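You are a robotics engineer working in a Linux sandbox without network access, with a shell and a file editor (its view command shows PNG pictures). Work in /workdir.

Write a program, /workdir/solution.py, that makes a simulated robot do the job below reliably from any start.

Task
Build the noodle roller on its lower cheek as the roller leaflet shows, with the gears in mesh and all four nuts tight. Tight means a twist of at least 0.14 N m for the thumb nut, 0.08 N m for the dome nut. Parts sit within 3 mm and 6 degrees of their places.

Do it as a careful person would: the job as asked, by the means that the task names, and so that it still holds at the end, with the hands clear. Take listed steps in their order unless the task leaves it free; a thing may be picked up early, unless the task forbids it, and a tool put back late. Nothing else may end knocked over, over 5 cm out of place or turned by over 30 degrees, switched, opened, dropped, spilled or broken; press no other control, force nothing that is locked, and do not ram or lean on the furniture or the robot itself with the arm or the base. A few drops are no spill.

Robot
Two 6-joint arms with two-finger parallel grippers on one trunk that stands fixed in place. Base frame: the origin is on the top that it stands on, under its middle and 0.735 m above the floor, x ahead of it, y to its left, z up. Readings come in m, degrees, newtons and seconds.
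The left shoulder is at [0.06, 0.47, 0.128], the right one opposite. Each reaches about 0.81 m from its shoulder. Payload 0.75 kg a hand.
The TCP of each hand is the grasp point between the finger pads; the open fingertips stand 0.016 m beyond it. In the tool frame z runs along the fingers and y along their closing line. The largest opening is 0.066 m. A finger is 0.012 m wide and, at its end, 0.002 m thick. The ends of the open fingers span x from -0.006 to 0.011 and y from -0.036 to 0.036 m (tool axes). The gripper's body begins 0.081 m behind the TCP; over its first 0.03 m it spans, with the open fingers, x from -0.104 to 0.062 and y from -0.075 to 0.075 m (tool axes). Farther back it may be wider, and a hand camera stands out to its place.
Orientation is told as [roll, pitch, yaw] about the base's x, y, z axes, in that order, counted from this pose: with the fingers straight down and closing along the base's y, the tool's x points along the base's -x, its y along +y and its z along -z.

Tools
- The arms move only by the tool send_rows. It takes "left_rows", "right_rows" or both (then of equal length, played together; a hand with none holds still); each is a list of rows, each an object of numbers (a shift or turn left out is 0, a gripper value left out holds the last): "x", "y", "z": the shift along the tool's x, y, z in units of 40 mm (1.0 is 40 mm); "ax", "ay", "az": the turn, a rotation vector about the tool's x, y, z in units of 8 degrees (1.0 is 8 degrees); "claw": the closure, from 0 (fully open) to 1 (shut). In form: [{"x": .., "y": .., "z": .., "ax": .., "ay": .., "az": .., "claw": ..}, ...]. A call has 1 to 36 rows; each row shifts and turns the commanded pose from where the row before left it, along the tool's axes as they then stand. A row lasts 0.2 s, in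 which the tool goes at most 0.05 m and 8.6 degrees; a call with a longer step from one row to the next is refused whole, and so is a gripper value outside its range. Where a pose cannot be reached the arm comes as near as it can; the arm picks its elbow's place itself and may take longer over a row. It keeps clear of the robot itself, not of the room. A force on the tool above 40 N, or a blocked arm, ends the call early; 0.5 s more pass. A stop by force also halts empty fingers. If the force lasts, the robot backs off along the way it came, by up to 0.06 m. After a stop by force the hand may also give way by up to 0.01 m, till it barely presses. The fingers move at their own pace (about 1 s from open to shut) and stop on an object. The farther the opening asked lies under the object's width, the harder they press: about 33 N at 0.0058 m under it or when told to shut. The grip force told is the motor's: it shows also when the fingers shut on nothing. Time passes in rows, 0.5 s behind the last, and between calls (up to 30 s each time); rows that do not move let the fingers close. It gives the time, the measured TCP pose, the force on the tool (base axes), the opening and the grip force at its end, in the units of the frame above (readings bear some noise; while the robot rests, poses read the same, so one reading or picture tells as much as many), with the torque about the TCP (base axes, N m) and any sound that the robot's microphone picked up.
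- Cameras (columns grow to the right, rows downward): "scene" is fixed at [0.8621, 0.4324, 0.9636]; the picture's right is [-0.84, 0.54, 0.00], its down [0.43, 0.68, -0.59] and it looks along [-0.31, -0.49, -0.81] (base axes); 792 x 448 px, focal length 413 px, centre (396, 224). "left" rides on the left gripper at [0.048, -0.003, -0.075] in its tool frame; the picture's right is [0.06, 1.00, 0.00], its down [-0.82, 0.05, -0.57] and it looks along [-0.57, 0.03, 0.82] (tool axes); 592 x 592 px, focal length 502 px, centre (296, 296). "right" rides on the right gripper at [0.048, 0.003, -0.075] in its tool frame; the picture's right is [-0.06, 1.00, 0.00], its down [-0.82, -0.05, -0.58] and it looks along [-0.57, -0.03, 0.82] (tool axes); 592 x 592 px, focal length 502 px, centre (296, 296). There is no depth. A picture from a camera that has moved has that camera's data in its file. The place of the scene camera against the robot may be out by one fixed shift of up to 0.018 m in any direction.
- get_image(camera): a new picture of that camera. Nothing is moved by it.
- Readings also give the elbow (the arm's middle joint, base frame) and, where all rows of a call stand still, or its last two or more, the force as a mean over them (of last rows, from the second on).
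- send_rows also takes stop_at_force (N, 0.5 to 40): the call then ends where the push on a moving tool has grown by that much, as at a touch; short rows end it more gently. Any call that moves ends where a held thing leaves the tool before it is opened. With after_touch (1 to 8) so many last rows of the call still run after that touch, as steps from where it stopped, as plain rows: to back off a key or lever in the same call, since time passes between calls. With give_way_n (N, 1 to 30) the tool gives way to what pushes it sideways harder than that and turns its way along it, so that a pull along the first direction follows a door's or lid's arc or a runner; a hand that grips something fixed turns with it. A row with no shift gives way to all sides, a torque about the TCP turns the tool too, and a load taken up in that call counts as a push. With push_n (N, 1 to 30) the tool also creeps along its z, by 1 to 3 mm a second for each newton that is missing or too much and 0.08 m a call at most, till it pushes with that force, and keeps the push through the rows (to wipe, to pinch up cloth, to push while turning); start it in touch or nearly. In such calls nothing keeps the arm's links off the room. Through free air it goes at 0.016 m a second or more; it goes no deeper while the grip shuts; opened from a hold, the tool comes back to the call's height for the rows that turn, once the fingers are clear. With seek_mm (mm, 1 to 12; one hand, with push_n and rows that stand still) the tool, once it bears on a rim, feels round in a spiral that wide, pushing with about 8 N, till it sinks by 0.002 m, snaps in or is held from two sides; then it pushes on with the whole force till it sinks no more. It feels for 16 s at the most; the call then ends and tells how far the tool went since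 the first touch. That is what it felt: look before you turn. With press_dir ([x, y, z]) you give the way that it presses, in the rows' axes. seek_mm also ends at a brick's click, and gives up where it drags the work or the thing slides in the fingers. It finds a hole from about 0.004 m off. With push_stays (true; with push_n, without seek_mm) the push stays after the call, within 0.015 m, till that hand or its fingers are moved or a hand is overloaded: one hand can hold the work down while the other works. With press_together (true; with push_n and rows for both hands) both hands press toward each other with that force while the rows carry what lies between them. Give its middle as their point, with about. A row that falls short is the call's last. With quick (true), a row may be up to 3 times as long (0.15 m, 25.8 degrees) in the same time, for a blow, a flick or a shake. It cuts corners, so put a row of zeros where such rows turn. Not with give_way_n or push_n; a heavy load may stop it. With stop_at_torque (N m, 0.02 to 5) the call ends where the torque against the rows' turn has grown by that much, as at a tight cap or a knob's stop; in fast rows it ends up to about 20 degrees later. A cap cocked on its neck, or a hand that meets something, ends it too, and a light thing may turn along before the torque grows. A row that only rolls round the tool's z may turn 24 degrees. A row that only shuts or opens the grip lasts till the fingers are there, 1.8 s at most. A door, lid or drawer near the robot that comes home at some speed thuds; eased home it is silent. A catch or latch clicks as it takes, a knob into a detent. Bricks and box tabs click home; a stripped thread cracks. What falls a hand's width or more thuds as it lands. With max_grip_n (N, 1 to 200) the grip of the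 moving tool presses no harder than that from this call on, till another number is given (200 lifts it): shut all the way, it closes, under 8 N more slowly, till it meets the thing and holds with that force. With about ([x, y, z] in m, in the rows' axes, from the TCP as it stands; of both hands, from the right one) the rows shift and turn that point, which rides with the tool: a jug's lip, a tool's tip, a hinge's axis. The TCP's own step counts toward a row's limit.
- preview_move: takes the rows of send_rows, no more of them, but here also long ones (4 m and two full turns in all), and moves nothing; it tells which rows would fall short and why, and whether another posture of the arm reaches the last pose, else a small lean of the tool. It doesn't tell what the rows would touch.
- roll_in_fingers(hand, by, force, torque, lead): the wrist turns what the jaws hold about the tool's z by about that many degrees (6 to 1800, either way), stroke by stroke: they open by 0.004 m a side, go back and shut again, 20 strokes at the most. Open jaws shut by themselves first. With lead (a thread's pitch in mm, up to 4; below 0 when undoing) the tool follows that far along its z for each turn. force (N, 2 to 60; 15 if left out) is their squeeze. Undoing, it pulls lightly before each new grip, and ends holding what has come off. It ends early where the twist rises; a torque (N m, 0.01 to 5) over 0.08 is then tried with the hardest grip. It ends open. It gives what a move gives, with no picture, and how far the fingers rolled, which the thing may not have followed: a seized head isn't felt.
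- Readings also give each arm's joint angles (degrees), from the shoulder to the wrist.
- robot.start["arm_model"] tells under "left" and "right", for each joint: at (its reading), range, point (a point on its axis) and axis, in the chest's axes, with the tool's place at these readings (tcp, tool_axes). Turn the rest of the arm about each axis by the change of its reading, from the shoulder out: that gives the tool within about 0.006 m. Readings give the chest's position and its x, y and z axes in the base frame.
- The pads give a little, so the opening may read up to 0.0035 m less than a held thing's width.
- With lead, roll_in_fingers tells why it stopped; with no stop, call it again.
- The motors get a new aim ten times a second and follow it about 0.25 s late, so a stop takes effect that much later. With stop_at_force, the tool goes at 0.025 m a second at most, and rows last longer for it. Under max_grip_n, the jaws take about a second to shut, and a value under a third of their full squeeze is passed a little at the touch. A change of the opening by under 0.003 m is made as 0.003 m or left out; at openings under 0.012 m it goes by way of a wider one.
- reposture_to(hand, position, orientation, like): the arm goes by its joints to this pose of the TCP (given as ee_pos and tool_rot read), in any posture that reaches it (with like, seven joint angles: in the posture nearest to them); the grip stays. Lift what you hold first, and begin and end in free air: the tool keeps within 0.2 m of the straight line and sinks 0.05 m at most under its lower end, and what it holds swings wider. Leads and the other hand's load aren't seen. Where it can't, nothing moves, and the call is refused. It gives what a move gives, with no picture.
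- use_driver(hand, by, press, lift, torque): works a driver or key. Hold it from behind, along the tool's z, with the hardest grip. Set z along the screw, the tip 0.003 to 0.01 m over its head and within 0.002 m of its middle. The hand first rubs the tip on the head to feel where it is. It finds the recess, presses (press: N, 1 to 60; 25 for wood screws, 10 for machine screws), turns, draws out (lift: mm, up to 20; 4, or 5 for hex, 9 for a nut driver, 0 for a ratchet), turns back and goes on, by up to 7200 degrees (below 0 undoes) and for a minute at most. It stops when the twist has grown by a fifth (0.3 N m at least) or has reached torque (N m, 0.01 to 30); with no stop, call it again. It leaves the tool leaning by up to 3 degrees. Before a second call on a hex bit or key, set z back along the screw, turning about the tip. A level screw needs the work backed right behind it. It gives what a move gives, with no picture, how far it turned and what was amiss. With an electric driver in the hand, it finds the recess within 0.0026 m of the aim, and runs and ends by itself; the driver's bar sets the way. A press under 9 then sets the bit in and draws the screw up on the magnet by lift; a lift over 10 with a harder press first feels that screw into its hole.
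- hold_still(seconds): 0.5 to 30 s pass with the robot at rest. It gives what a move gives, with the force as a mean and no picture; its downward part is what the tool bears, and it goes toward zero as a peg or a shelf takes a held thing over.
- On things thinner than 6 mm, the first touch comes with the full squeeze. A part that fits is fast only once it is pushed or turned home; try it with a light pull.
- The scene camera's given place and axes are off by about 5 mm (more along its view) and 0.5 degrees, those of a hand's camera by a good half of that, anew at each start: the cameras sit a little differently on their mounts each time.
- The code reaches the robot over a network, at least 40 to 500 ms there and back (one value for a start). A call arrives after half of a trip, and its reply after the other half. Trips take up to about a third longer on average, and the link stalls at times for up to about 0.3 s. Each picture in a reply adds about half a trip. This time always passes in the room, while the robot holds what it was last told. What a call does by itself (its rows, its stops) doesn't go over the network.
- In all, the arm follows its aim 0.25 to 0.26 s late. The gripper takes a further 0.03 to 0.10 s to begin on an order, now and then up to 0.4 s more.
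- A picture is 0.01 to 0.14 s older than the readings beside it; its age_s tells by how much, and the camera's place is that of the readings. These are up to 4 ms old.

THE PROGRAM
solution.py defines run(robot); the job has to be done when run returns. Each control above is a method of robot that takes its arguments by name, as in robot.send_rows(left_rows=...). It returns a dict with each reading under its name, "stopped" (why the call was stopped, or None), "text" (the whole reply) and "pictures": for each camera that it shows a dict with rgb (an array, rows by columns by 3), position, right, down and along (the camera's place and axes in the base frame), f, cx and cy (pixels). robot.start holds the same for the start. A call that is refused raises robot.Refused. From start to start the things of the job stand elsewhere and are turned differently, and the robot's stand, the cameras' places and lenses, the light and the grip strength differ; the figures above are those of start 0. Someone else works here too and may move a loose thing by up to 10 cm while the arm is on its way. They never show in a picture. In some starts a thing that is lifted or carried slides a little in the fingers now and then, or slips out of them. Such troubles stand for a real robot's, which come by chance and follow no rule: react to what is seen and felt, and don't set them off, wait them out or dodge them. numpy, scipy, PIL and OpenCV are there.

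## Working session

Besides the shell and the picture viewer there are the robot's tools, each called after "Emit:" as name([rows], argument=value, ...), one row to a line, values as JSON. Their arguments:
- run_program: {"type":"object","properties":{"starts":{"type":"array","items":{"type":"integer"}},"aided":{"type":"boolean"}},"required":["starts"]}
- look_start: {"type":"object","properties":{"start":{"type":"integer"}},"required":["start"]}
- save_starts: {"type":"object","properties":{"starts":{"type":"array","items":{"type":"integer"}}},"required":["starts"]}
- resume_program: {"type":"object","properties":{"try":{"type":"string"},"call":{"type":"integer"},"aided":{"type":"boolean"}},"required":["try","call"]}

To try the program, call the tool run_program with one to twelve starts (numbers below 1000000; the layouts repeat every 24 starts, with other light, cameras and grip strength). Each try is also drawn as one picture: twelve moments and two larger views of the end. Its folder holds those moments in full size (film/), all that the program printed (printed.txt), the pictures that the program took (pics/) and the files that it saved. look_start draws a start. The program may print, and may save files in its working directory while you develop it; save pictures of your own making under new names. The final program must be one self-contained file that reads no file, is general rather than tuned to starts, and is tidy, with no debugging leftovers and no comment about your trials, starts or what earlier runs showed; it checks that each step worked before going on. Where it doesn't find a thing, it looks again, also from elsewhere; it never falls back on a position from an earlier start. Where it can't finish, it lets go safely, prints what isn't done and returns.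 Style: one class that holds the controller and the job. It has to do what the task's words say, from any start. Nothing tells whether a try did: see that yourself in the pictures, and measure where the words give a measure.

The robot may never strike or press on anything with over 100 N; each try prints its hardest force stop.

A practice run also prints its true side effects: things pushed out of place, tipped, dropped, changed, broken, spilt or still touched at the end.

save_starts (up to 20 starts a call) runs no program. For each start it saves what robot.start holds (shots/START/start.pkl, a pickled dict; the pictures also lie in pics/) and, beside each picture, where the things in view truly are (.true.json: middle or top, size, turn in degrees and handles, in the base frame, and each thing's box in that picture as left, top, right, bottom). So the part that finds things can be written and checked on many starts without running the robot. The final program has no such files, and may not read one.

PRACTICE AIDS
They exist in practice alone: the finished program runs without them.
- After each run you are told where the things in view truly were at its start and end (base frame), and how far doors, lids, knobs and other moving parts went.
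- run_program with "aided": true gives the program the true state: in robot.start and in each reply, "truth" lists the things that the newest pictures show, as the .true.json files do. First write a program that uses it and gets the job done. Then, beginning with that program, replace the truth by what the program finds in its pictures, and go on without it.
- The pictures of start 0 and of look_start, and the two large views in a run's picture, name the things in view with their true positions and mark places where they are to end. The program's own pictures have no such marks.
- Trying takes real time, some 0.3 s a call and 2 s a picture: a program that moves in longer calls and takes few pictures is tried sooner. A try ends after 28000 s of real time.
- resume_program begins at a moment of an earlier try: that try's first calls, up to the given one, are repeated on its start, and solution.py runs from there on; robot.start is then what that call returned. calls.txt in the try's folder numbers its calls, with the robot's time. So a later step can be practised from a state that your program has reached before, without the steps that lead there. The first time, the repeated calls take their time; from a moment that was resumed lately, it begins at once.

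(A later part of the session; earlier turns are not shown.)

```bash
cd /workdir && cat src/e_finding.py src/f_planning.py
```

```text
    # ------------------------------------------------------------ finding parts

    def missing(self):
        return Counter(seat.kind for seat in SEATS) - Counter(part.kind for part in self.parts)

    def forget(self, part):
        self.parts = [other for other in self.parts if other is not part]

    def detect(self, views):
        """Adds the missing kinds of parts that the views show."""
        for view in views:
            colour = mat_colour(view, self.solids())
            view.mat = view.arm.mat = view.arm.mat if colour is None else colour
        peaks = tint_peaks(views, self.solids())
        for material, kinds in MATERIALS.items():
            for strength, place in peaks[material][:9]:
                wanted, solids = [kind for kind in kinds if kind in self.missing()], self.solids()
                if wanted and clearance(place[None], 0, solids[1:]) > 5 * MM and distances(place, self.leaflet) > 0.025:
                    share, kind, pose = self.recognise(wanted, views, place, solids)
                    LOG('detect', kind, round(share, 2), round(strength, 2), place * 1e3)
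                    if share > 0.59:
                        self.add(kind, at_rest(SHAPES[kind], pose))

    @staticmethod
    def recognise(kinds, views, place, solids):
        """Which of these kinds fits best near a place; the usual attitudes are tried first."""
        best = 0.0, None, None
        for stage in (0, 1):
            for kind in kinds:
                if best[0] < 0.67:
                    reach = 0.35 * SHAPES[kind].radius + 7 * MM
                    pose, share = search(SHAPES[kind], ATTITUDES[kind][stage], views, place, reach, solids)
                    best = max(best, (share, kind, pose), key=lambda fit: fit[0])
        return best

    def confirm(self, part, views):
        """Fits a loose part anew where it was last, and forgets it if it is not there."""
        seen, share = self.refit(part, part.pose, views, [5, 5, 5, 3, 3, 3])
        LOG('confirm', part.kind, DIFF(shift(*part.pose[:3, 3]), seen, part.pose), '%.2f' % share)
        part.pose = at_rest(part.shape, seen)
        if share < 0.6:
            self.forget(part)

    def refind(self, part):
        """Looks for a loose part at and round the place where it was last."""
        place = placed(part.pose, part.shape.middle) * (1, 1, 0) + (0, 0, 0.025)
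        arm = min(self.arms.values(), key=lambda arm: norm(place - placed(arm.base, arm.shoulder)))
        self.park(self.other(arm))
        views = [self.look(arm, place, swing, slant, 0.24 + part.shape.radius, lowest=0.1)
                 for swing, slant in ((0, 5), (55, 38), (-55, 38))]
        views = [view for view in views if view]
        self.confirm(part, views)
        if views and part.kind in self.missing():
            self.detect(views)

    def search_bench(self, turn):
        """Looks over the whole bench again, from other places in each turn, and finds the loose parts anew."""
        views = []
        for arm in self.arms.values():
            self.park(self.other(arm))
            side = -SIDE[arm.hand]
            for x, y, swing, slant in SURVEY:
                target = np.array([x + 45 * np.cos(2 * turn), side * y + 45 * np.sin(2 * turn), 15]) * MM
                views.append(self.look(arm, target, (-1) ** turn * side * swing, slant + 6, 0.36, lowest=0.2))
        views = [view for view in views if view]
        for part in self.parts:
            if part.home is None:
                middle = placed(part.pose, part.shape.middle)
                self.confirm(part, varied([view for view in views if in_sight(view, middle[None])[0]], middle, 5))
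        self.detect(views)

    # ------------------------------------------------------------ choosing grips

    def stance(self, arm, tools, opening, solids, rise):
        """Joint angles for tool poses that the hand has to leave straight upward, and what speaks against each."""
        joints, raised = self.solve(arm, tools), self.solve(arm, shift(z=rise) @ tools)
        margin = np.minimum(self.margin(arm, joints), self.margin(arm, raised))
        slope, upward = np.abs(tools[:, 2, 1]), tools[:, 2, 2]
        lowest = (tools[:, 2, :3] @ HAND_CORNERS.T).min(1) + tools[:, 2, 3]
        cost = 25 / (np.abs(margin) + 3) + 12 * slope + 4 * (1 + upward)
        cost[(margin < 0) | (slope > 0.5) | (upward > 0.1) | (lowest < 2 * MM)] = np.inf
        return Record(arm=arm, joints=joints, cost=cost, opening=opening, solids=solids, crowding={})

    def crowding(self, stance, index):
        """What the things around add to the cost of one of a stance's poses."""
        if index not in stance.crowding:
            hand = stance.arm, stance.joints[index], stance.solids, stance.opening
            room = self.room(*hand, caution=3.5)
            free = room > 0 or (room > -0.012 and self.room(*hand, caution=0.5) > 0)
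            stance.crowding[index] = -0.5 * min(room, 0) / MM if free else np.inf
        return stance.crowding[index]

    def easiest(self, stance, bound=np.inf):
        """The cost and the number of a stance's best pose; the number is None if no cost is under the bound."""
        best = None
        for index in np.argsort(stance.cost):
            if stance.cost[index] >= bound:
                break
            if stance.cost[index] + self.crowding(stance, index) < bound:
                bound, best = stance.cost[index] + stance.crowding[index], index
        return bound, best

    def grips(self, arm, part, site, pose, rise):
        """The stance for a site's grips, with the part in a pose."""
        key = arm.hand, id(site), pose.tobytes()
        if key not in self.stances:
            other, solids = self.other(arm), self.solids(part) + solids_at(pose, part.shape.solids)
            watcher = self.body(other, other.post) if rise > LIFT else []
            self.stances[key] = self.stance(arm, pose @ site.tools, site.width + JAW_PLAY, solids + watcher, rise)
        return self.stances[key]

    def transfer(self, part, start, goal=None, bound=np.inf):
        """The best way to bring a part to a pose, or else to its seat, in one grip; None if none is under the bound."""
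        end, rise = (self.seat_pose(part), part.seat.depth + HOVER) if goal is None else (goal, LIFT)
        keyed = goal is None or part.shape.period == 360
        turns, plan = np.arange(0, 360, keyed * part.shape.period or 10), None
        for site, arm in product(GRIP_SITES[part.kind], self.arms.values()):
            take = self.grips(arm, part, site, start, LIFT)
            costs = take.cost + site.cost + site.blindness * (goal is None)
            first = np.flatnonzero(costs < bound)
            if not len(first):
                continue
            put = self.grips(arm, part, site, end, rise)
            first, turn = grid(first, turns)
            last = (first + turn * len(AZIMUTHS) // 360) % len(AZIMUTHS)
            costs = costs[first] + put.cost[last] + abs(take.joints[first] - put.joints[last])[:, 5] / 80
            for k in np.argsort(costs):
                if costs[k] >= bound:
                    break
                known = costs[k] + put.crowding.get(last[k], 0)
                if known < bound and known + self.crowding(take, first[k]) < bound:
                    cost = costs[k] + take.crowding[first[k]] + self.crowding(put, last[k])
                    if cost < bound:
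                        bound, plan = cost, Record(cost=cost, part=part, arm=arm, site=site, tool=site.tools[first[k]],
                                                   turn=spin("z", turn[k]), goal=goal)
        return plan

    def free_spots(self, part):
        """Roomy places on the board: one handy for each arm, and one for both."""
        x, y = grid(np.arange(-0.03, 0.205, 0.01), np.arange(-0.33, 0.335, 0.01))
        spots, cramped = np.c_[x, y, np.full_like(x, BOARD_TOP)], 0
        things = [solid for solid in self.solids(part) if solid is not self.fixtures[0]]
        for height, wanted, weight in ((0.005, part.shape.radius + 0.03, 10), (0.11, 0.095, 2)):
            room = np.min([distances(spots + (0, 0, height), solid) for solid in things], axis=0)
            cramped += weight * np.maximum(wanted - room, 0)
        far = [abs(norm((spots - placed(arm.base, arm.shoulder))[:, :2]) - 0.45) for arm in self.arms.values()]
        return spots[np.unique([(cramped + strain).argmin() for strain in (*far, np.maximum(*far))])]

    def resting_places(self, part):
        """Poses in which the part can be set down, each with the upright pose at the same place."""
        own = [shift(*np.array(place) * MM) for kind, place in KIT_PLACES if kind == part.kind and kind != "sleeve"]
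        places = [(pose, pose) for pose in own]
        for spot in self.free_spots(part):
            poses = [resting(part.shape, attitude, spot) for attitude in RESTS[part.kind]]
            places += [(pose, (own + poses)[0]) for pose in poses]
        return sorted(places, key=lambda place: tilt_of(place[0]) > 45)

    def choose(self, seat):
        """The next move toward filling a seat: straight there, or to where the part can be gripped better."""
        self.stances, best = {}, Record(cost=90.0, part=None)
        parts = [part for part in self.parts if part.kind == seat.kind and part.home is None]
        for part in parts:
            part.seat, part.turn = seat, np.eye(4)
            part.mate = min(self.fitted(seat.mate), key=lambda mate: norm((mate.home - seat.pose)[:3, 3]))
            best = self.transfer(part, part.pose, None, best.cost) or best
        for part in parts:
            for goal, upright in self.resting_places(part) if best.cost > REGRIP_COST + 5 else []:
                lying = int(tilt_of(goal) > 45)
                allowed = best.cost - REGRIP_COST * (1 + lying)
                first = self.transfer(part, part.pose, goal, allowed - 2)
                for end, more in [(None, 0)] + lying * [(upright, 2 * REGRIP_COST)] if first else []:
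                    second = self.transfer(part, goal, end, allowed - first.cost - more)
                    if second:
                        first.cost += second.cost + more + best.cost - allowed
                        best = first
                        break
        if best.part is None:
            raise Trouble(f"no {seat.kind} is found within reach")
        return best

    # ------------------------------------------------------------ choosing how to turn nuts

    def rolled(self, arm, tool, angle):
        """Joint angles for a tool pose, but with the wrist rolled clockwise to an angle."""
        joints = self.solve(arm, tool)
        joints[..., 5] = SIDE[arm.hand] * angle + arm.offsets[5]
        return joints

    def sweep(self, arm, tool, opening, solids):
        """The wrist angles between which a hand can roll farthest without touching anything."""
        angles, best, first = np.arange(-160, 161, 8), (0, 0), None
        for angle in angles:
            if self.room(arm, self.rolled(arm, tool, angle), solids, opening, caution=0.5) < 0.5 * MM:
                first = None
            elif first is None:
                first = angle
            elif angle - first > best[1] - best[0]:
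                best = first, angle
        return best

    def nut_stances(self, nut):
        """Ways to stand over the seated nut as upright as an arm's reach allows, the best first."""
        thread, stances = THREADS[nut.kind], []
        centre = placed(self.seat_pose(nut), (0, 0, thread.middle))
        for arm, swing in product(self.arms.values(), (0, -25, 25, -50, 50)):
            leans = np.arange(0, 46)
            tools = leaning(heading(centre - placed(arm.base, arm.shoulder)) + swing, leans) @ shift(z=-NUT_DEPTH)
            raised = self.rolled(arm, shift(*centre) @ shift(z=10 * MM) @ tools @ shift(z=-HOVER), 0)
            for index in np.flatnonzero(self.margin(arm, raised) > 0)[:1]:
                first, last = self.sweep(arm, shift(*centre) @ tools[index], thread.opening, self.solids(nut))
                if last > first:
                    cost = leans[index] + 1000 / (last - first) + abs(swing) / 50
                    stances.append(Record(cost=cost, arm=arm, tool=tools[index], lean=leans[index]))
        return sorted(stances, key=lambda stance: stance.cost)

    def crank_grip(self, stance, nut):
        """A grip on the crank's knob for the other hand, clear of the one that rolls over the nut; or None."""
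        (crank,), site, arm = self.fitted("crank"), GRIP_SITES["crank"][1], stance.arm
        tool = shift(*placed(self.seat_pose(nut), (0, 0, THREADS[nut.kind].middle))) @ stance.tool
        solids = self.solids() + solids_at(tool, ROLLING_HAND) + self.body(arm, self.solve(arm, tool))[-1:]
        holds = self.stance(self.other(arm), crank.pose @ site.tools, site.width + JAW_PLAY, solids, LIFT)
        _, index = self.easiest(holds)
        return None if index is None else site.tools[index]
```

```bash
cd /workdir && cat src/g_handling.py src/h_nuts.py src/i_job.py
```

```text
    # ------------------------------------------------------------ handling parts

    def refit(self, part, pose, views, spread, pivot=None):
        """A part's pose fitted to the views from a guess that is a few millimetres off, and the share seen."""
        solids = self.solids(part)
        for sharpness, reaches in ((1.6, (6, 5, 4, 3)), (4, (4, 3, 2, 2))):
            close = closeups(views, placed(pose, part.shape.middle), part.shape.radius + 5 * MM, sharpness)
            pose = fit_shape(part.shape, pose, close, spread, reaches, solids, pivot)
        return pose, agreement(part.shape, pose, close, solids)

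    def play(self, arm, part):
        """The freedom of a part between a hand's fingers, or just let go by them."""
        ahead, axis = unit(np.cross(self.tool(arm)[:3, 1], part.pose[:3, 2])), part.pose[:3, 2]
        pivot = frame(np.c_[ahead, np.cross(axis, ahead), axis], placed(part.pose, part.site.centre))
        yaw = 4 if part.shape.period else 0.01
        return pivot, [0.5, 2, yaw, 2, 0.4, 1.5] if part.holder else [1.5, 1.5, yaw, 1, 1, 3]

    def check_grip(self, arm):
        """Sees how the part lies in the fingers."""
        part, tool = arm.held, self.tool(arm)
        part.pose = tool @ part.grip
        pivot, spread = self.play(arm, part)
        seen, share = self.refit(part, part.pose, [self.snapshot(arm)], spread, pivot)
        LOG('grip', part.kind, DIFF(pivot, seen, part.pose), '%.2f' % share, arm.width)
        part.grip = inverse(tool) @ seen

    def make_way(self, arm, tool):
        """Has the other hand keep clear of a place where this one is going to work."""
        other = self.other(arm)
        in_the_way = self.room(arm, self.solve(arm, tool), self.body(other, other.post), FULL_OPENING, caution=8) < 0.01
        (self.park if in_the_way else self.stand_by)(other)

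    def pick(self, plan):
        arm, part, width = plan.arm, plan.part, plan.site.width
        self.make_way(arm, part.pose @ plan.tool)
        grasp = self.solve(arm, part.pose @ plan.tool)
        opening = next((width + play for play in (0.018, 0.012) if self.room(arm, grasp, self.solids(), width + play) > 0),
                       width + JAW_PLAY)
        self.jaws(arm, opening, max_grip_n=200)
        self.travel(arm, self.solve(arm, shift(z=LIFT) @ part.pose @ plan.tool))
        self.glide(arm, shift(z=LIFT - 8 * MM) @ part.pose @ plan.tool)
        yaw = 3 if part.shape.period or 5 < tilt_of(part.pose) < 175 else 0.01
        seen, share = self.refit(part, part.pose, [self.snapshot(arm)], [0.01, 0.01, yaw, 2, 2, 0.1])
        LOG('pick', part.kind, plan.arm.hand, 'L%d' % ((180 - tilt_of(plan.tool)) * np.sign(plan.tool[2, 0])), 'c%d' % plan.cost, 'stage' if plan.goal is not None else '', (seen - part.pose)[:3, 3] * 1e3, '%.2f' % share)
        if share < 0.45:
            raise Trouble(f"the {part.kind} is not where it was")
        part.pose, part.site, part.turn = seen, plan.site, plan.turn
        self.grasp(arm, part, plan.tool)
        self.glide(arm, shift(z=LIFT) @ self.tool(arm), 5 * MM)
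        self.check_grip(arm)

    def grasp(self, arm, part, tool):
        """Comes down to a tool pose given in the part's frame, and shuts the fingers there."""
        self.glide(arm, shift(z=3 * MM) @ part.pose @ tool)
        self.settle(arm, shift(z=0.7 * MM) @ part.pose @ tool)
        self.jaws(arm, 0)
        if not -5 * MM < arm.width - part.site.width < 2 * MM:
            raise Trouble(f"the fingers missed the {part.kind}")
        off = placed(inverse(self.tool(arm)) @ part.pose, part.site.centre) - placed(inverse(tool), part.site.centre)
        part.grip = shift(*off * (1, 0, 1)) @ inverse(tool)
        arm.held, part.holder = part, arm

    def release(self, arm):
        """Lets go of the part and rises from it."""
        part = arm.held
        self.glide(arm, self.tool(arm), push=0)
        part.pose = self.tool(arm) @ part.grip
        self.jaws(arm, part.site.width + JAW_PLAY)
        arm.held = part.holder = None
        self.glide(arm, shift(z=LIFT) @ self.tool(arm))

    def set_down(self, arm, goal):
        """Puts the held part down on the bench and sees how it has come to rest."""
        part, tool = arm.held, goal @ inverse(arm.held.grip)
        self.make_way(arm, tool)
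        self.travel(arm, self.solve(arm, shift(z=LIFT) @ tool))
        self.check_grip(arm)
        if "roller" in part.kind and tilt_of(goal) < 1:
            tool = goal @ inverse(part.grip)
        lowest = [placed(pose, part.shape.points)[:, 2].min() for pose in (goal, tool @ part.grip)]
        tool = shift(z=lowest[0] - lowest[1]) @ tool
        self.glide(arm, shift(z=4 * MM) @ tool)
        self.glide(arm, tool, 2 * MM, push=1.5)
        self.release(arm)
        self.refind(part)

    def put_aside(self, arm):
        """Sets the held part down wherever its present grip allows."""
        part = arm.held
        turns = spin("z", np.arange(0, 360, 360 if part.shape.period == 360 else 15))
        goals = np.vstack([goal @ turns for goal, _ in self.resting_places(part)])
        stance = self.stance(arm, goals @ inverse(part.grip), part.site.width + JAW_PLAY, self.solids(), LIFT)
        stance.cost += REGRIP_COST * 2 * (tilt_of(goals) > 45)
        _, index = self.easiest(stance)
        if index is None:
            raise Trouble(f"there is no place to put the {part.kind} down")
        self.set_down(arm, goals[index])

    # ------------------------------------------------------------ assembling

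    def fitted(self, kind=None):
        return [part for part in self.parts if part.home is not None and kind in (None, part.kind)]

    def inspect(self, arm, part):
        """Fits the assembly, which may have slid in its nest, and a part at it to the pictures of both hands.

        All ends up as this arm sees it; the other camera gets a motion of its own. Returns the share seen of the part.
        """
        views = [self.snapshot(arm), self.snapshot(self.other(arm))]
        members = [member for member in self.fitted() if member is not part]
        self.assembly = shift(*self.assembly[:2, 3]) @ spin("z", yaw_of(self.assembly))
        if part.holder:
            part.pose = self.tool(arm) @ part.grip
        middle = self.assembly @ shift(*ASSEMBLY_MIDDLE)
        freedoms = [self.play(arm, part), (middle, [0.3, 0.3, 1, 1.5, 1.5, 0.7]), (middle, [0.3, 0.3, 0.3, 1, 1, 1])]
        views[1].movers, movers = [2], [[0]]
        LOG(quiet=(P0 := part.pose, V0 := views[1].pose))
        for member in members:
            member.pose, turning = self.assembly @ member.home, member.kind in TURNING
            movers.append([1])
            if turning or member is part.mate:
                movers[-1] = [len(freedoms), 1]
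                freedoms.append((member.pose, [0.25, 0.25, 5 if turning else 0.01, 0.2, 0.2, 0.1]))
        for sharpness, reaches in ((1, (6, 5, 4, 3)), (4, (4, 3, 2, 2))):
            close = closeups(views, placed(part.pose, part.shape.middle), 0.2, sharpness)
            bodies = [(body.shape, body.pose, numbers) for body, numbers in zip([part] + members, movers)]
            motions = fit_bodies(bodies, freedoms, close, reaches, self.solids(part, *members))
            for body, numbers in zip([part] + members, movers):
                body.pose = moved(body.pose, motions, numbers)
            self.assembly = motions[1] @ self.assembly
            for view in views + close:
                view.pose = inverse(moved(np.eye(4), motions, view.movers)) @ view.pose
        for member in members:
            member.home = member.home @ spin("z", yaw_of(inverse(self.assembly @ member.home) @ member.pose))
        if part.holder:
            part.grip = inverse(self.tool(arm)) @ part.pose
        share = agreement(part.shape, part.pose, close, self.solids(part))
        LOG('see', DIFF(freedoms[0][0], part.pose, P0), '%.2f' % share, 'A', DIFF(middle, self.assembly, np.eye(4)), 'O', DIFF(middle, views[1].pose, V0)[3:], 'M', (part.mate.pose @ inverse(self.assembly @ part.mate.home) @ part.pose - part.pose)[:2, 3] * 1e3)
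        return share

    @staticmethod
    def seat_pose(part):
        """Where the part is to end, going by how its mate stands now."""
        pose = part.mate.pose @ inverse(part.mate.home) @ part.seat.pose @ part.turn
        return pose @ spin("z", wrapped(yaw_of(part.mate.pose) - yaw_of(pose), 90) if part.kind in KEYED else 0)

    def height(self, arm, goal):
        return (self.tool(arm) @ arm.held.grip - goal)[2, 3]

    def lower(self, arm, goal, stride, push=0, sway=0):
        """Takes the held part a stride down toward its goal, swaying it round with the wrist; returns its height."""
        tool, point, height = goal @ inverse(arm.held.grip), arm.held.grip[:3, 3], self.height(arm, goal)
        count = 13 if sway else 2 + int(stride / (6 * MM))
        heights = np.linspace(height, max(height - stride, -MM), count + 1)[1:]
        path = np.array(self.line(arm, shift(z=heights) @ tool, point))
        phase = np.arange(count) * 2 * np.pi / 5
        circle_round = np.c_[np.cos(phase), np.sin(phase)] * sway * np.sqrt(np.sin(np.linspace(0.3, np.pi, count)).clip(0))[:, None]
        path[:, 3:5] += circle_round @ np.linalg.pinv(jacobian(arm, path[0], point)[3:5, 3:5]).T
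        self.follow(arm, path, push=push)
        LOG(' low %.0f %d %.1f' % (stride * 1e3, push, sway * 1e3), (self.tool(arm) @ arm.held.grip - goal)[:3, 3] * 1e3)
        return self.height(arm, goal)

    def hover(self, arm):
        """Brings the held part just over its mate, looking until both stay as they were seen."""
        part = arm.held
        for _ in range(4):
            tool = self.seat_pose(part) @ inverse(part.grip)
            self.glide(arm, shift(z=part.seat.depth + 9 * MM) @ tool, point=part.grip[:3, 3])
            if self.inspect(arm, part) < 0.35:
                raise Trouble(f"the {part.kind} has shifted in the fingers")
            distance, angle = gap(tool, self.seat_pose(part) @ inverse(part.grip))
            if distance < 3 * MM and angle < 3:
                break
        self.settle(arm, shift(z=part.seat.depth + 3 * MM) @ self.seat_pose(part) @ inverse(part.grip), part.grip[:3, 3])

    def sink(self, arm, goal, until, hardest):
        """Lowers the part to a height, pushing harder and swaying where it sticks; tells whether it got there."""
        part, height, push = arm.held, self.height(arm, goal), 0
        while height > until and push <= hardest:
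            stride = 30 * MM if part.kind == "sleeve" and height < part.seat.depth - 10 * MM else 8 * MM
            before, height = height, self.lower(arm, goal, *((2 * MM, push, 1.3 * MM) if push else (stride,)))
            push = 0 if before - height > (2 * MM if push else 0.6 * stride) else 2 * push or 2
        return height <= until

    def mesh(self, arm):
        """Turns the second gear, and its roller with it, until its teeth drop between those of the first."""
        gear, (first,) = arm.held, self.fitted("gear")
        if not self.sink(arm, self.seat_pose(gear), 19 * MM, 16):
            return
        for trial in (0, 0, 4, -4, 8, -8):
            self.inspect(arm, gear)
            phase = yaw_of(first.home) + yaw_of(inverse(self.assembly) @ gear.pose)
            turn = spin("z", yaw_of(inverse(self.seat_pose(gear)) @ gear.pose) + wrapped(15 - phase, 30) + trial)
            LOG('mesh', phase, yaw_of(turn))
            gear.mate.home, gear.mate.pose = gear.mate.home @ turn, gear.mate.pose @ turn
            self.glide(arm, shift(z=13 * MM) @ self.seat_pose(gear) @ inverse(gear.grip), point=gear.grip[:3, 3], push=0)
            if self.sink(arm, self.seat_pose(gear), 7 * MM, 4):
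                return

    def insert(self, arm):
        """Puts the held part into its seat; a nut goes as far as the start of its thread."""
        part, depth = arm.held, arm.held.seat.depth
        self.stand_by(self.other(arm))
        self.travel(arm, self.solve(arm, shift(z=depth + HOVER) @ self.seat_pose(part) @ inverse(part.grip)))
        for _ in range(5):
            self.hover(arm)
            if self.sink(arm, self.seat_pose(part), depth - 3 * MM, 4):
                break
        else:
            raise Trouble(f"the {part.kind} does not enter")
        if part.kind == "gear" and self.fitted("gear"):
            self.mesh(arm)
        home = depth - 3 * MM if part.kind in THREADS else 1.5 * MM
        for hardest in (8, 16, 16):
            if not arm.held:
                self.grasp(arm, part, inverse(part.grip))
            self.sink(arm, self.seat_pose(part), home, hardest)
            self.release(arm)
            share = self.inspect(arm, part)
            off = (part.pose - self.seat_pose(part))[:3, 3]
            LOG('seated', part.kind, off * 1e3, 'yaw %.1f' % yaw_of(inverse(self.seat_pose(part)) @ part.pose))
            if share < 0.35 or norm(off[:2]) > 3 * MM:
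                break
            if norm(off[:2]) < 2 * MM and off[2] < home:
                part.home = part.seat.pose @ spin("z", yaw_of(inverse(self.assembly @ part.seat.pose) @ part.pose))
                part.home = shift(z=off[2] * (part.kind in THREADS)) @ part.home
                return
        raise Trouble(f"the {part.kind} does not go home")

    # ------------------------------------------------------------ screwing

    def roll(self, arm, angle, opening=None, **options):
        """Sets the jaws, then rolls the wrist clockwise to an angle; returns why that was stopped, or None."""
        def commanded():
            return SIDE[arm.hand] * backward(arm, arm.aim)[5]

        by = angle - commanded()
        count = int(abs(by) / 23.9) + 1
        rows = [{"claw": 1 - opening / 0.066}] if opening is not None else []
        self.read(self.robot.send_rows(**{f"{arm.hand}_rows": rows + [{"az": float(by / count / 8)}] * count}, **options))
        stopped = self.reply["stopped"]
        arm.aim = arm.aim @ spin("z", SIDE[arm.hand] * arm.told[5] - commanded() if stopped else by)
        LOG(' roll %d' % by, 'T%d' % (1e3 * self.wrist_torque(arm)), 'lag%d' % (100 * (angle - SIDE[arm.hand] * arm.told[5])), 'w%.1f' % (arm.width * 1e3), self.reply[arm.hand + '_grip_force'], (placed(self.tool(arm), (0, 0, NUT_DEPTH)) - self.seat_pose(self.in_work)[:3, 3]) * 1e3)
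        if stopped:
            self.synchronise(arm)
        return stopped

    def wrist_torque(self, arm):
        """How hard the wrist is turning clockwise."""
        return -forward(arm, arm.told)[:3, 2] @ self.reply[f"{arm.hand}_torque"]

    def over_nut(self, nut, stance, angle):
        """The tool pose whose roll axis goes through the nut's middle, with the wrist at an angle."""
        height = (nut.home - nut.seat.pose)[2, 3]
        middle = placed(self.seat_pose(nut), (0, 0, height + THREADS[nut.kind].middle))
        tool = shift(*middle) @ stance.tool @ shift(z=min(height / 2, 3 * MM))
        return stance.arm.base @ forward(stance.arm, self.rolled(stance.arm, tool, angle))

    def stroke_range(self, nut, stance):
        """The wrist angles of a stroke: free of obstacles, and with the jaws not too far askew on the nut."""
        first, last = self.sweep(stance.arm, self.over_nut(nut, stance, 0), THREADS[nut.kind].opening, self.obstacles(stance.arm, nut))
        if last == first:
            raise Trouble(f"there is no room to turn the {nut.kind}")
        return first, last

    def nut_height(self, arm, nut):
        """Sees how far above its seat the nut stands."""
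        nut.pose = shift(z=(nut.home - nut.seat.pose)[2, 3]) @ self.seat_pose(nut)
        share = self.inspect(arm, nut)
        off = (nut.pose - self.seat_pose(nut))[:3, 3]
        LOG('height', off * 1e3, 'was %.1f' % ((nut.home - nut.seat.pose)[2, 3] * 1e3))
        if share < 0.3 or norm(off[:2]) > 3 * MM:
            raise Trouble(f"the {nut.kind} is not seen on its thread")
        nut.home = shift(z=max(off[2], 0)) @ nut.seat.pose
        return off[2]

    def steady_crank(self, nut):
        """Takes the crank's knob in one hand and returns the stance in which the other can turn the dome nut."""
        (crank,), site = self.fitted("crank"), GRIP_SITES["crank"][1]
        for stance in self.nut_stances(nut):
            grip, arm = self.crank_grip(stance, nut), self.other(stance.arm)
            if grip is not None:
                self.stand_by(stance.arm)
                self.jaws(arm, site.width + JAW_PLAY)
                self.travel(arm, self.solve(arm, shift(z=LIFT) @ crank.pose @ grip))
                self.nut_height(arm, nut)
                self.glide(arm, shift(z=3 * MM) @ crank.pose @ grip)
                self.settle(arm, crank.pose @ grip)
                self.jaws(arm, 0, max_grip_n=12)
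                LOG('knob', arm.width)
                if not -5 * MM < arm.width - site.width < 2 * MM:
                    raise Trouble("the fingers missed the crank's knob")
                return stance
        raise Trouble("the crank cannot be held")

    def screw(self, nut):
        """Runs a nut down its thread with a light grip, and tightens it with a firm one."""
        thread = THREADS[nut.kind]
        if nut.kind == "dome nut":
            stance = self.steady_crank(nut)
        else:
            stance = self.nut_stances(nut)[0]
            self.stand_by(self.other(stance.arm))
        arm = stance.arm
        LOG('screw', arm.hand, stance.lean)
        tool = self.over_nut(nut, stance, self.stroke_range(nut, stance)[0])
        self.jaws(arm, thread.opening)
        self.travel(arm, self.solve(arm, shift(z=2 * MM) @ tool @ shift(z=-HOVER - 3 * MM)))
        self.nut_height(arm, nut)
        for _ in range(90):
            first, last = self.stroke_range(nut, stance)
            self.roll(arm, first, thread.opening)
            self.settle(arm, self.over_nut(nut, stance, first))
            stopped = self.roll(arm, last, 0, max_grip_n=8, stop_at_torque=0.12)
            turned = SIDE[arm.hand] * arm.told[5] - first
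            height = (nut.home - nut.seat.pose)[2, 3] - thread.pitch * turned / 360
            nut.home = shift(z=max(height, 0)) @ nut.seat.pose
            if stopped or height < -0.5 * MM or _ % 6 == 5:
                self.jaws(arm, thread.opening)
                if self.nut_height(arm, nut) < 0.8 * MM and stopped:
                    break
        middle = (first + last) / 2
        for k in range(3):
            self.roll(arm, middle - 10, thread.opening)
            self.settle(arm, self.over_nut(nut, stance, middle - 10))
            self.roll(arm, middle - 10, 0, max_grip_n=200)
            for angle in np.arange(-8, 21, 2):
                self.roll(arm, middle + angle)
                if self.wrist_torque(arm) > LIMIT(nut):
                    break
            else:
                continue
            break
        self.roll(arm, SIDE[arm.hand] * arm.told[5])
        self.jaws(arm, thread.opening)
        self.glide(arm, shift(z=10 * MM) @ self.tool(arm) @ shift(z=-HOVER))
        self.nut_height(arm, nut)
        nut.home, nut.tight = nut.seat.pose, True
        if nut.kind == "dome nut":
            self.jaws(self.other(arm), GRIP_SITES["crank"][1].width + JAW_PLAY)

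    # ------------------------------------------------------------ the sequence

    def recover(self):
        """After a mishap: frees both hands, and sees where the part in work has got to."""
        for arm in self.arms.values():
            part = arm.held
            if part:
                self.jaws(arm, 0)
                part.pose = self.tool(arm) @ part.grip
                if arm.width < 2 * MM:
                    arm.held = part.holder = None
            elif self.reply[f"{arm.hand}_grip_force"] > 2:
                self.jaws(arm, arm.width + JAW_PLAY)
            if not arm.in_step:
                arm.aim = shift(z=8 * MM) @ arm.aim
                self.synchronise(arm)
        part, self.in_work = self.in_work, None
        for arm in self.arms.values():
            if arm.held:
                return self.put_aside(arm)
        if part and part.home is None:
            self.refind(part)

    def fill(self, seat):
        """Carries out one step of the leaflet, trying anew after a mishap."""
        mishaps, part = 0, None
        for _ in range(12):
            try:
                if part is None or part.home is None:
                    if not any(known.kind == seat.kind and known.home is None for known in self.parts):
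                        self.search_bench(mishaps + 1)
                    plan = self.choose(seat)
                    part = self.in_work = plan.part
                    self.pick(plan)
                    if plan.goal is not None:
                        self.set_down(plan.arm, plan.goal @ plan.turn)
                        continue
                    self.insert(plan.arm)
                if seat.kind in THREADS:
                    LOG(quiet=CHECK(self, 'screw'))
                    self.in_work = part
                    self.screw(part)
                return
            except (Trouble, self.robot.Refused) as trouble:
                LOG('TROUBLE', trouble)
                mishaps += 1
                if mishaps > MISHAPS:
                    raise
                self.recover()
        raise Trouble(f"the {seat.kind} cannot be brought to its seat")

    def withdraw(self):
        """Lets go of everything and takes both hands away."""
        for step in (self.recover, *[lambda arm=arm: self.park(arm) for arm in self.arms.values()] * 2):
            try:
                step()
            except (Trouble, self.robot.Refused) as trouble:
                LOG('TROUBLE', trouble)
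                continue

    def run(self):
        left_to_do = list(SEATS)
        try:
            self.find_bench()
            for arm in self.arms.values():
                self.survey(arm)
            self.detect(self.views)
            while left_to_do:
                self.fill(left_to_do[0])
                left_to_do.pop(0)
        except (Trouble, self.robot.Refused) as trouble:
            print(f"Stopped, as {trouble}. Not fitted: {', '.join(seat.kind for seat in left_to_do)}.")
        self.withdraw()


def run(robot):
    RollerBuilder(robot).run()
```

```bash
cd /workdir && cat exp/full.py dev/hooks.py dev/build.sh tmp/smoke.py dev/lib.py dev/ed.py dev/lg
```

```text
MISHAPS = 2
def LIMIT(nut): return .25 if nut.kind == 'dome nut' else .8 if nut.seat is SEATS[12] or nut.seat.pose[1, 3] < -.01 else .4
RES = {}
def run(robot):
    try:
        if START in RES: job = RESUME(robot, RES[START])
        else:
            job = RollerBuilder(Spy(robot)); job.find_bench()
            for arm in job.arms.values(): job.survey(arm)
            job.detect(job.views); LOG(job.missing())
        for p in job.fitted():
            if p.kind in THREADS and not hasattr(p, 'tight'): job.in_work = p; job.screw(p)
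        for st in SEATS[len(job.fitted()) - 4:]:
            CHECK(job, st.kind); job.fill(st)
        LOG('DONE')
    except Exception: LOG(_tb.format_exc())
    CHECK(job, 'end'); job.in_work = None; job.withdraw()


# ======== DEV HOOKS ========
import pickle as _pk, time as _time, traceback as _tb, os as _os
np.set_printoptions(linewidth=220, suppress=True, precision=2)
cv2.setNumThreads(1)
_LOG = open('log.txt', 'w', buffering=1)
class Spy:
    def __init__(s, robot, n=0):
        s.r, s.start, s.Refused, s.n, s.f, s.clock, s.truth = robot, robot.start, robot.Refused, n, open('calls.pk', 'wb'), 0, robot.start.get('truth')
        global SPY; SPY = s
        _pk.dump(('start', {}, {a: b for a, b in robot.start.items() if a != 'pictures'}), s.f)
    def __getattr__(s, name):
        def call(**k):
            o = getattr(s.r, name)(**k); s.n += 1; s.clock = o.get('clock', s.clock)
            if 'truth' in o and name == 'get_image': s.truth = o['truth']
            _pk.dump((name, k, {a: b for a, b in o.items() if a != 'pictures'}), s.f); s.f.flush()
            odd = [l for l in o['text'].split('\n') if not l.startswith(('clock', 'left_', 'right_', 'chest', 'left joints', 'right joints'))]
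            if name != 'get_image' and (odd or o['stopped']): LOG('  !!', name, odd or o['stopped'])
            return o
        return call
def LOG(*a): print(f'[{SPY.n} {SPY.clock:.0f}s]', *a, file=_LOG)
def _keep(view, name, **more):
    cv2.imwrite(name + '.jpg', view.rgb[..., ::-1], [cv2.IMWRITE_JPEG_QUALITY, 97, cv2.IMWRITE_JPEG_SAMPLING_FACTOR, cv2.IMWRITE_JPEG_SAMPLING_FACTOR_444])
    view.name = _os.path.abspath(name)
    _pk.dump({**{k: v for k, v in vars(view).items() if k not in ('rgb', 'free')}, 'free': cv2.imencode('.png', view.free)[1], 'truth': SPY.truth, **more}, open(name + '.pk', 'wb'))
_snapshot = RollerBuilder.snapshot
def _snap(self, arm):
    view = _snapshot(self, arm)
    _os.makedirs('v', exist_ok=True)
    light = Record(**{**vars(view), 'arm': Record(**{**vars(arm), 'held': None, 'sightings': None})})
    _keep(light, f'v/{SPY.n:04d}', parts=[{k: v for k, v in vars(p).items() if k not in ('shape', 'holder', 'seat', 'mate', 'site')} | {'held': bool(p.holder)} for p in self.parts], fixtures=self.fixtures[len(FIXTURES):], base=self.base)
    view.name = light.name
    return view
RollerBuilder.snapshot = _snap

def CHECK(job, name):
    r = job.robot; job.robot = None; job.stances = {}; V = job.views, job.scene
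    if name != 'surveyed': job.views, job.scene = [], None
    job.reply = {a: b for a, b in job.reply.items() if a != 'pictures'}
    class P(_pk.Pickler):
        def persistent_id(s, o):
            for k, sh in SHAPES.items():
                if o is sh: return ('shape', k)
            if isinstance(o, Record) and hasattr(o, 'blindness'): return ('site', *next((k, i) for k, l in GRIP_SITES.items() for i, s in enumerate(l) if s is o))
            if isinstance(o, np.ndarray) and o.dtype == np.uint8 and o.size > 1e5:
                return ('img', cv2.imencode('.jpg' if o.ndim == 3 else '.png', o, [cv2.IMWRITE_JPEG_QUALITY, 97, cv2.IMWRITE_JPEG_SAMPLING_FACTOR, cv2.IMWRITE_JPEG_SAMPLING_FACTOR_444] if o.ndim == 3 else [])[1].tobytes())
    with open(f'state_{SPY.n}.pk', 'wb') as f: P(f).dump(vars(job))
    job.robot = r; job.views, job.scene = V; LOG('CHECK', name)
def RESUME(robot, path):
    class U(_pk.Unpickler):
        def persistent_load(s, i): return SHAPES[i[1]] if i[0] == 'shape' else GRIP_SITES[i[1]][i[2]] if i[0] == 'site' else cv2.imdecode(np.frombuffer(i[1], np.uint8), -1)
    job = RollerBuilder.__new__(RollerBuilder); vars(job).update(U(open('/workdir/runs/' + path + '.pk', 'rb')).load())
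    job.robot = Spy(robot, int(path.rsplit('_', 1)[1])); old = [a.told for a in job.arms.values()]
    if 'left_ee_pos' in robot.start: job.read(robot.start)
    LOG('resumed', np.array([a.told for a in job.arms.values()]) - old)
    return job
_log0 = LOG
def LOG(*a, quiet=None):
    if a: _log0(*a)
def DIFF(pivot, a, b): return untwist(inverse(pivot) @ a @ inverse(b) @ pivot) * np.repeat([57.3, 1e3], 3)
START = int(_os.getcwd().rsplit('start', 1)[1]) if 'start' in _os.getcwd() else -1
#!/bin/bash
# build.sh [experiment.py]  -> solution.py (without argument: the final file, LOG lines stripped)
cd /workdir
if [ -n "$1" ]; then cat src/*.py dev/hooks.py "$1" > solution.py; else cat src/*.py | grep -v '^ *LOG(' > solution.py; fi
python3 -m py_compile solution.py && wc -l solution.py
# whole job offline with a fake arm and no vision
exec(open('/workdir/dev/fake.py').read())
import traceback
MISHAPS=0;CHECK=lambda *a:0;LIMIT=lambda n:-1
LOG=lambda *a,**k:0
for s in map(int,sys.argv[1:]):
    job=layout(s);fake(job);t=time.time();job.robot.Refused=KeyError;job.reply=dict(job.reply);job.rows=0
    for a in job.arms.values(): a.aim=forward(a,a.told)
    s0=job.send
    def send(arm,aims,**k):
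        job.rows+=len(aims)+4;m=joint_margin(backward(arm,aims)).min()
        if m<-3: print('   margin',m,job.in_work.kind,[f.name for f in traceback.extract_stack()[-5:-2]],backward(arm,aims)[joint_margin(backward(arm,aims)).argmin()])
        s0(arm,aims);arm.aim=aims[-1]
    job.send=send
    job.snapshot=lambda a:Record();job.refit=lambda p,pose,*a:(pose,.8);job.synchronise=lambda a:0
    def jaws(arm,w,**k): arm.width=w or (.016 if k.get('max_grip_n')==12 else job.in_work.site.width);job.rows+=8
    job.jaws=jaws
    def inspect(arm,p):
        if p.holder: p.pose=job.tool(arm)@p.grip
        else: p.pose=shift(z=(.005 if p.home is None else (p.home-p.seat.pose)[2,3])*(p.kind in THREADS))@job.seat_pose(p)
        for m in job.fitted(): m.pose=m.home
        return .8
    job.inspect=inspect
    def roll(arm,angle,opening=None,**o):
        job.rows+=8+abs(angle-SIDE[arm.hand]*arm.told[5])/24;arm.told=np.r_[arm.told[:5],SIDE[arm.hand]*angle]
        if opening is not None: arm.width=opening or job.in_work.site.width
        return 'stop_at_torque' in o and (job.in_work.home-job.in_work.seat.pose)[2,3]<1e-6
    job.roll=roll
    try:
        for st in SEATS: job.fill(st)
        job.in_work=None;job.withdraw();r=[np.abs(job.joints(a)-PARKED)[:3].max()<6 for a in job.arms.values()]
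    except Exception as e: r=(st.kind,repr(e),[f'{f.name}:{f.lineno}' for f in traceback.extract_tb(e.__traceback__)])
    print(s,r,'calls',job.n,'sim %.0fs cpu %.0fs'%(job.rows*.2,time.time()-t),flush=True)
import glob,pickle,json,sys,time,os
_t=''.join(open(_f).read() for _f in sorted(glob.glob('/workdir/src/*.py')));open('/workdir/tmp/all.py','w').write(_t);exec(compile(_t,'/workdir/tmp/all.py','exec'))
np.set_printoptions(linewidth=200,suppress=True,precision=2)
def dots(im,px,col=(255,0,0),sc=1,o=(0,0),r=10):
    for u in px: cv2.circle(im,tuple((((u-o+.5)*sc-.5)*16).astype(int).tolist()),r,col,-1,16,4)
def mont(ims,cols,out='/workdir/tmp/a.jpg'):
    H=max(i.shape[0] for i in ims);W=max(i.shape[1] for i in ims);g=np.zeros((-(-len(ims)//cols)*H,cols*W,3),np.uint8)
    for k,i in enumerate(ims): g[k//cols*H:k//cols*H+i.shape[0],k%cols*W:k%cols*W+i.shape[1]]=i
    cv2.imwrite(out,g)
def label(im,t,y=12): cv2.putText(im,t,(2,y),0,.4,(0,0,0),3);cv2.putText(im,t,(2,y),0,.4,(0,255,255),1);return im
def truth(s):
    th=json.load(open(f'/workdir/shots/{s%24}/pics/000_scene.true.json'))['things'];T={t['name']:t for t in th}
    uc=np.array(T['upper cheek']['centre']);d=uc-T['short roller']['centre'];B=spin('z',heading(d)-heading(np.array([-3.5,555])));o=uc-placed(B,[.061,.2645,0])
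    return shift(o[0],o[1])@B,th
def loadview(n):
    n=n.rsplit('.',1)[0] if n.endswith(('.pk','.jpg')) else n
    v=Record(**pickle.load(open(n+'.pk','rb')));v.rgb=cv2.imread(n+'.jpg')[...,::-1].copy();v.free=cv2.imdecode(v.free,0);v.name=n;v.movers=[];v.blockers=getattr(v,"blockers",[]);return v
def calls(run):
    f=open(run+'/calls.pk','rb');L=[]
    while True:
        try: L.append(pickle.load(f))
        except Exception: return L
def bgr(v): return v.rgb[...,::-1].copy()
def overlay(v,items,im=None,col=(255,0,0),sc=1,o=(0,0),r=9):
    im=bgr(v) if im is None else im
    for e,p in items: dots(im,outline_in(v,SHAPES[e].edges if isinstance(e,str) else e,p).pixels,col,sc,o,r)
    return im
def LOG(*a,quiet=None):
    if a: print(*a)
def DIFF(pivot, a, b): return untwist(inverse(pivot) @ a @ inverse(b) @ pivot) * np.repeat([57.3, 1e3], 3)
def offline(run,relocate=True,upto=None):
    L=calls(run);st=dict(L[0][2]);s=int(run.rsplit('start',1)[1])
    V=[loadview(f) for f in sorted(glob.glob(run+'/v/*.pk'))[:upto]]
    st['pictures']={h:dict(right=[1,0,0],down=[0,1,0],along=[0,0,1],position=[0,0,0]) for h in HANDS}
    job=RollerBuilder(Record(start=st));job.base=V[0].base;job.fixtures+=V[0].fixtures;job.truth=st.get('truth');job.leaflet=V[0].fixtures[0]
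    for k,p in KIT_PLACES: job.add(k,shift(*np.array(p)*MM))
    for v in V:
        a=job.arms[v.arm.hand];v.saved=v.arm
        for k in('offsets','base','mount','first_mount'):
            if hasattr(v.arm,k): setattr(a,k,getattr(v.arm,k))
        v.arm=a
    job.views=V
    for v in V: v.pose=v.arm.base@forward(v.arm,v.told+v.arm.offsets)@v.arm.mount
    if relocate:
        if '/009_' in run or '/010_' in run:
            S=pickle.load(open(f'/workdir/shots/{s}/start.pkl','rb'));j0=RollerBuilder(Record(start=S))
            for h,a in job.arms.items():
                ms=np.array([locate_mount(v,j0.arms[h].mount) for v in V[:28] if v.arm is a]);a.first_mount=np.median(ms,0);a.mdev=norm(ms[:,:3,3]-a.first_mount[:3,3])*1e3
            for v in V: job.sight(v,1.5)
            for a in job.arms.values(): job.calibrate(a)
        for v in V: job.sight(v,.5)
        for a in job.arms.values(): job.calibrate(a);a.misfit=norm(job.misfit[:-12].reshape(-1,6))
    return job

def cached(run):
    f=run+'/cache.pk'
    if not os.path.exists(f):
        job=offline(run);pickle.dump(({h:{k:getattr(a,k) for k in('offsets','base','mount','first_mount')} for h,a in job.arms.items()},[v.pose for v in job.views]),open(f,'wb'));return job
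    job=offline(run,False);A,P=pickle.load(open(f,'rb'))
    for h in A: vars(job.arms[h]).update(A[h])
    for v,p in zip(job.views,P): v.pose=p
    return job
def trueK(job,th=None):
    T=[t for t in job.truth if t['name'] in('upper cheek','short roller','long roller')];P=np.array([t['centre'][:2] for t in T])
    Q=np.array([{'u':(61,265),'s':(60,-290),'l':(60,-210)}[t['name'][0]] for t in T])*MM
    p,q=(P-P.mean(0))@[1,1j],(Q-Q.mean(0))@[1,1j]
    return shift(*Q.mean(0))@spin('z',np.angle((q*p.conj()).sum(),deg=True))@shift(*-P.mean(0))
def crop(v,p,r,size=220,items=(),gamma=1):
    c=project(v,p);R=r*v.focal/norm(p-v.pose[:3,3]);sc=size/2/R;o=c-R
    im=cv2.warpAffine(bgr(v),np.array([[sc,0,(.5-o[0])*sc-.5],[0,sc,(.5-o[1])*sc-.5]]),(size,size),flags=cv2.INTER_CUBIC)
    im=(255*(im/255)**gamma).astype(np.uint8)
    return overlay(v,items,im,(0,0,255),sc,o,6)
def leads(r):
    "per call: (hand, told before, told after, cmd, previous row cmd)"
    L=calls(r);job=offline(r,False,1);X=[]
    for name,k,o in L[1:]:
        if name=='get_image': continue
        b={h:a.told for h,a in job.arms.items()};job.read(o)
        for h,a in job.arms.items():
            if name=='reposture_to' and k['hand']==h: a.aim=frame(Rotation.from_euler('xyz',k['orientation'],degrees=True).as_matrix()*(-1,1,-1),k['position']);a.ok=1
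            for w in k.get(h+'_rows',[]): p=a.aim;a.aim=a.aim@twist(np.r_[np.radians([8*w.get(n,0) for n in('ax','ay','az')]),[.04*w.get(n,0) for n in 'xyz']])
            if 'x' in k.get(h+'_rows',[{}])[0] and hasattr(a,'ok'): X.append(Record(h=h,q0=b[h],q=a.told,c=backward(a,a.aim),c0=backward(a,p),n=len(k[h+'_rows']),g=jacobian(a,a.told,(0,0,-.1))[5],a=a))
    return X
def state(path):
    class U(pickle.Unpickler):
        def persistent_load(s, i): return SHAPES[i[1]] if i[0] == 'shape' else cv2.imdecode(np.frombuffer(i[1], np.uint8), -1)
    if 'state' not in path: path=max(glob.glob(f'/workdir/runs/{path}/state_*.pk'),key=lambda f:int(f[:-3].rsplit('_',1)[1]))[14:-3]
    job = RollerBuilder.__new__(RollerBuilder); vars(job).update(U(open('/workdir/runs/' + path + '.pk', 'rb')).load());return job
def layout(s):
    D=pickle.load(open(f'/workdir/lay/{s}.pk','rb'));job=RollerBuilder(Record(start=pickle.load(open(f'/workdir/shots/{s}/start.pkl','rb'))))
    for h,a in job.arms.items(): vars(a).update(D['arms'][h]);a.told=PARKED.copy()
    for k,p in D['parts']: job.add(k,p)
    job.leaflet,job.base=D['leaflet'],D['base'];job.fixtures.append(job.leaflet)
    for a in job.arms.values(): a.post=job.viewpoint(a,ASSEMBLY_MIDDLE,0,62,.3)
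    return job
def sub(f,a,b,n=1):
    f='/workdir/src/'+F[f];t=open(f).read();assert t.count(a)>=1,(f,a);open(f,'w').write(t.replace(a,b) if n==0 else t.replace(a,b,n))
def cut(f,a,b,new):
    f='/workdir/src/'+F[f];t=open(f).read();i=t.index(a);j=t.index(b,i) if b else len(t);open(f,'w').write(t[:i]+new+t[j:])
import os
F={n[0]:n for n in os.listdir('/workdir/src') if n.endswith('.py')}
#!/bin/bash
sed -E 's/ +/ /g; s/\[ /[/g; s/ \]/]/g; s/([0-9]\.[0-9])[0-9]([] ,])/\1\2/g; s/-0\.0?([] ])/0\1/g; s/\b0\.0?([] ])/0\1/g; s/^\[([0-9]+) ([0-9]+)s\]/\1/' /workdir/runs/$1/log.txt | grep -vE "CHECK|detect" | cut -c1-${2:-150}
```

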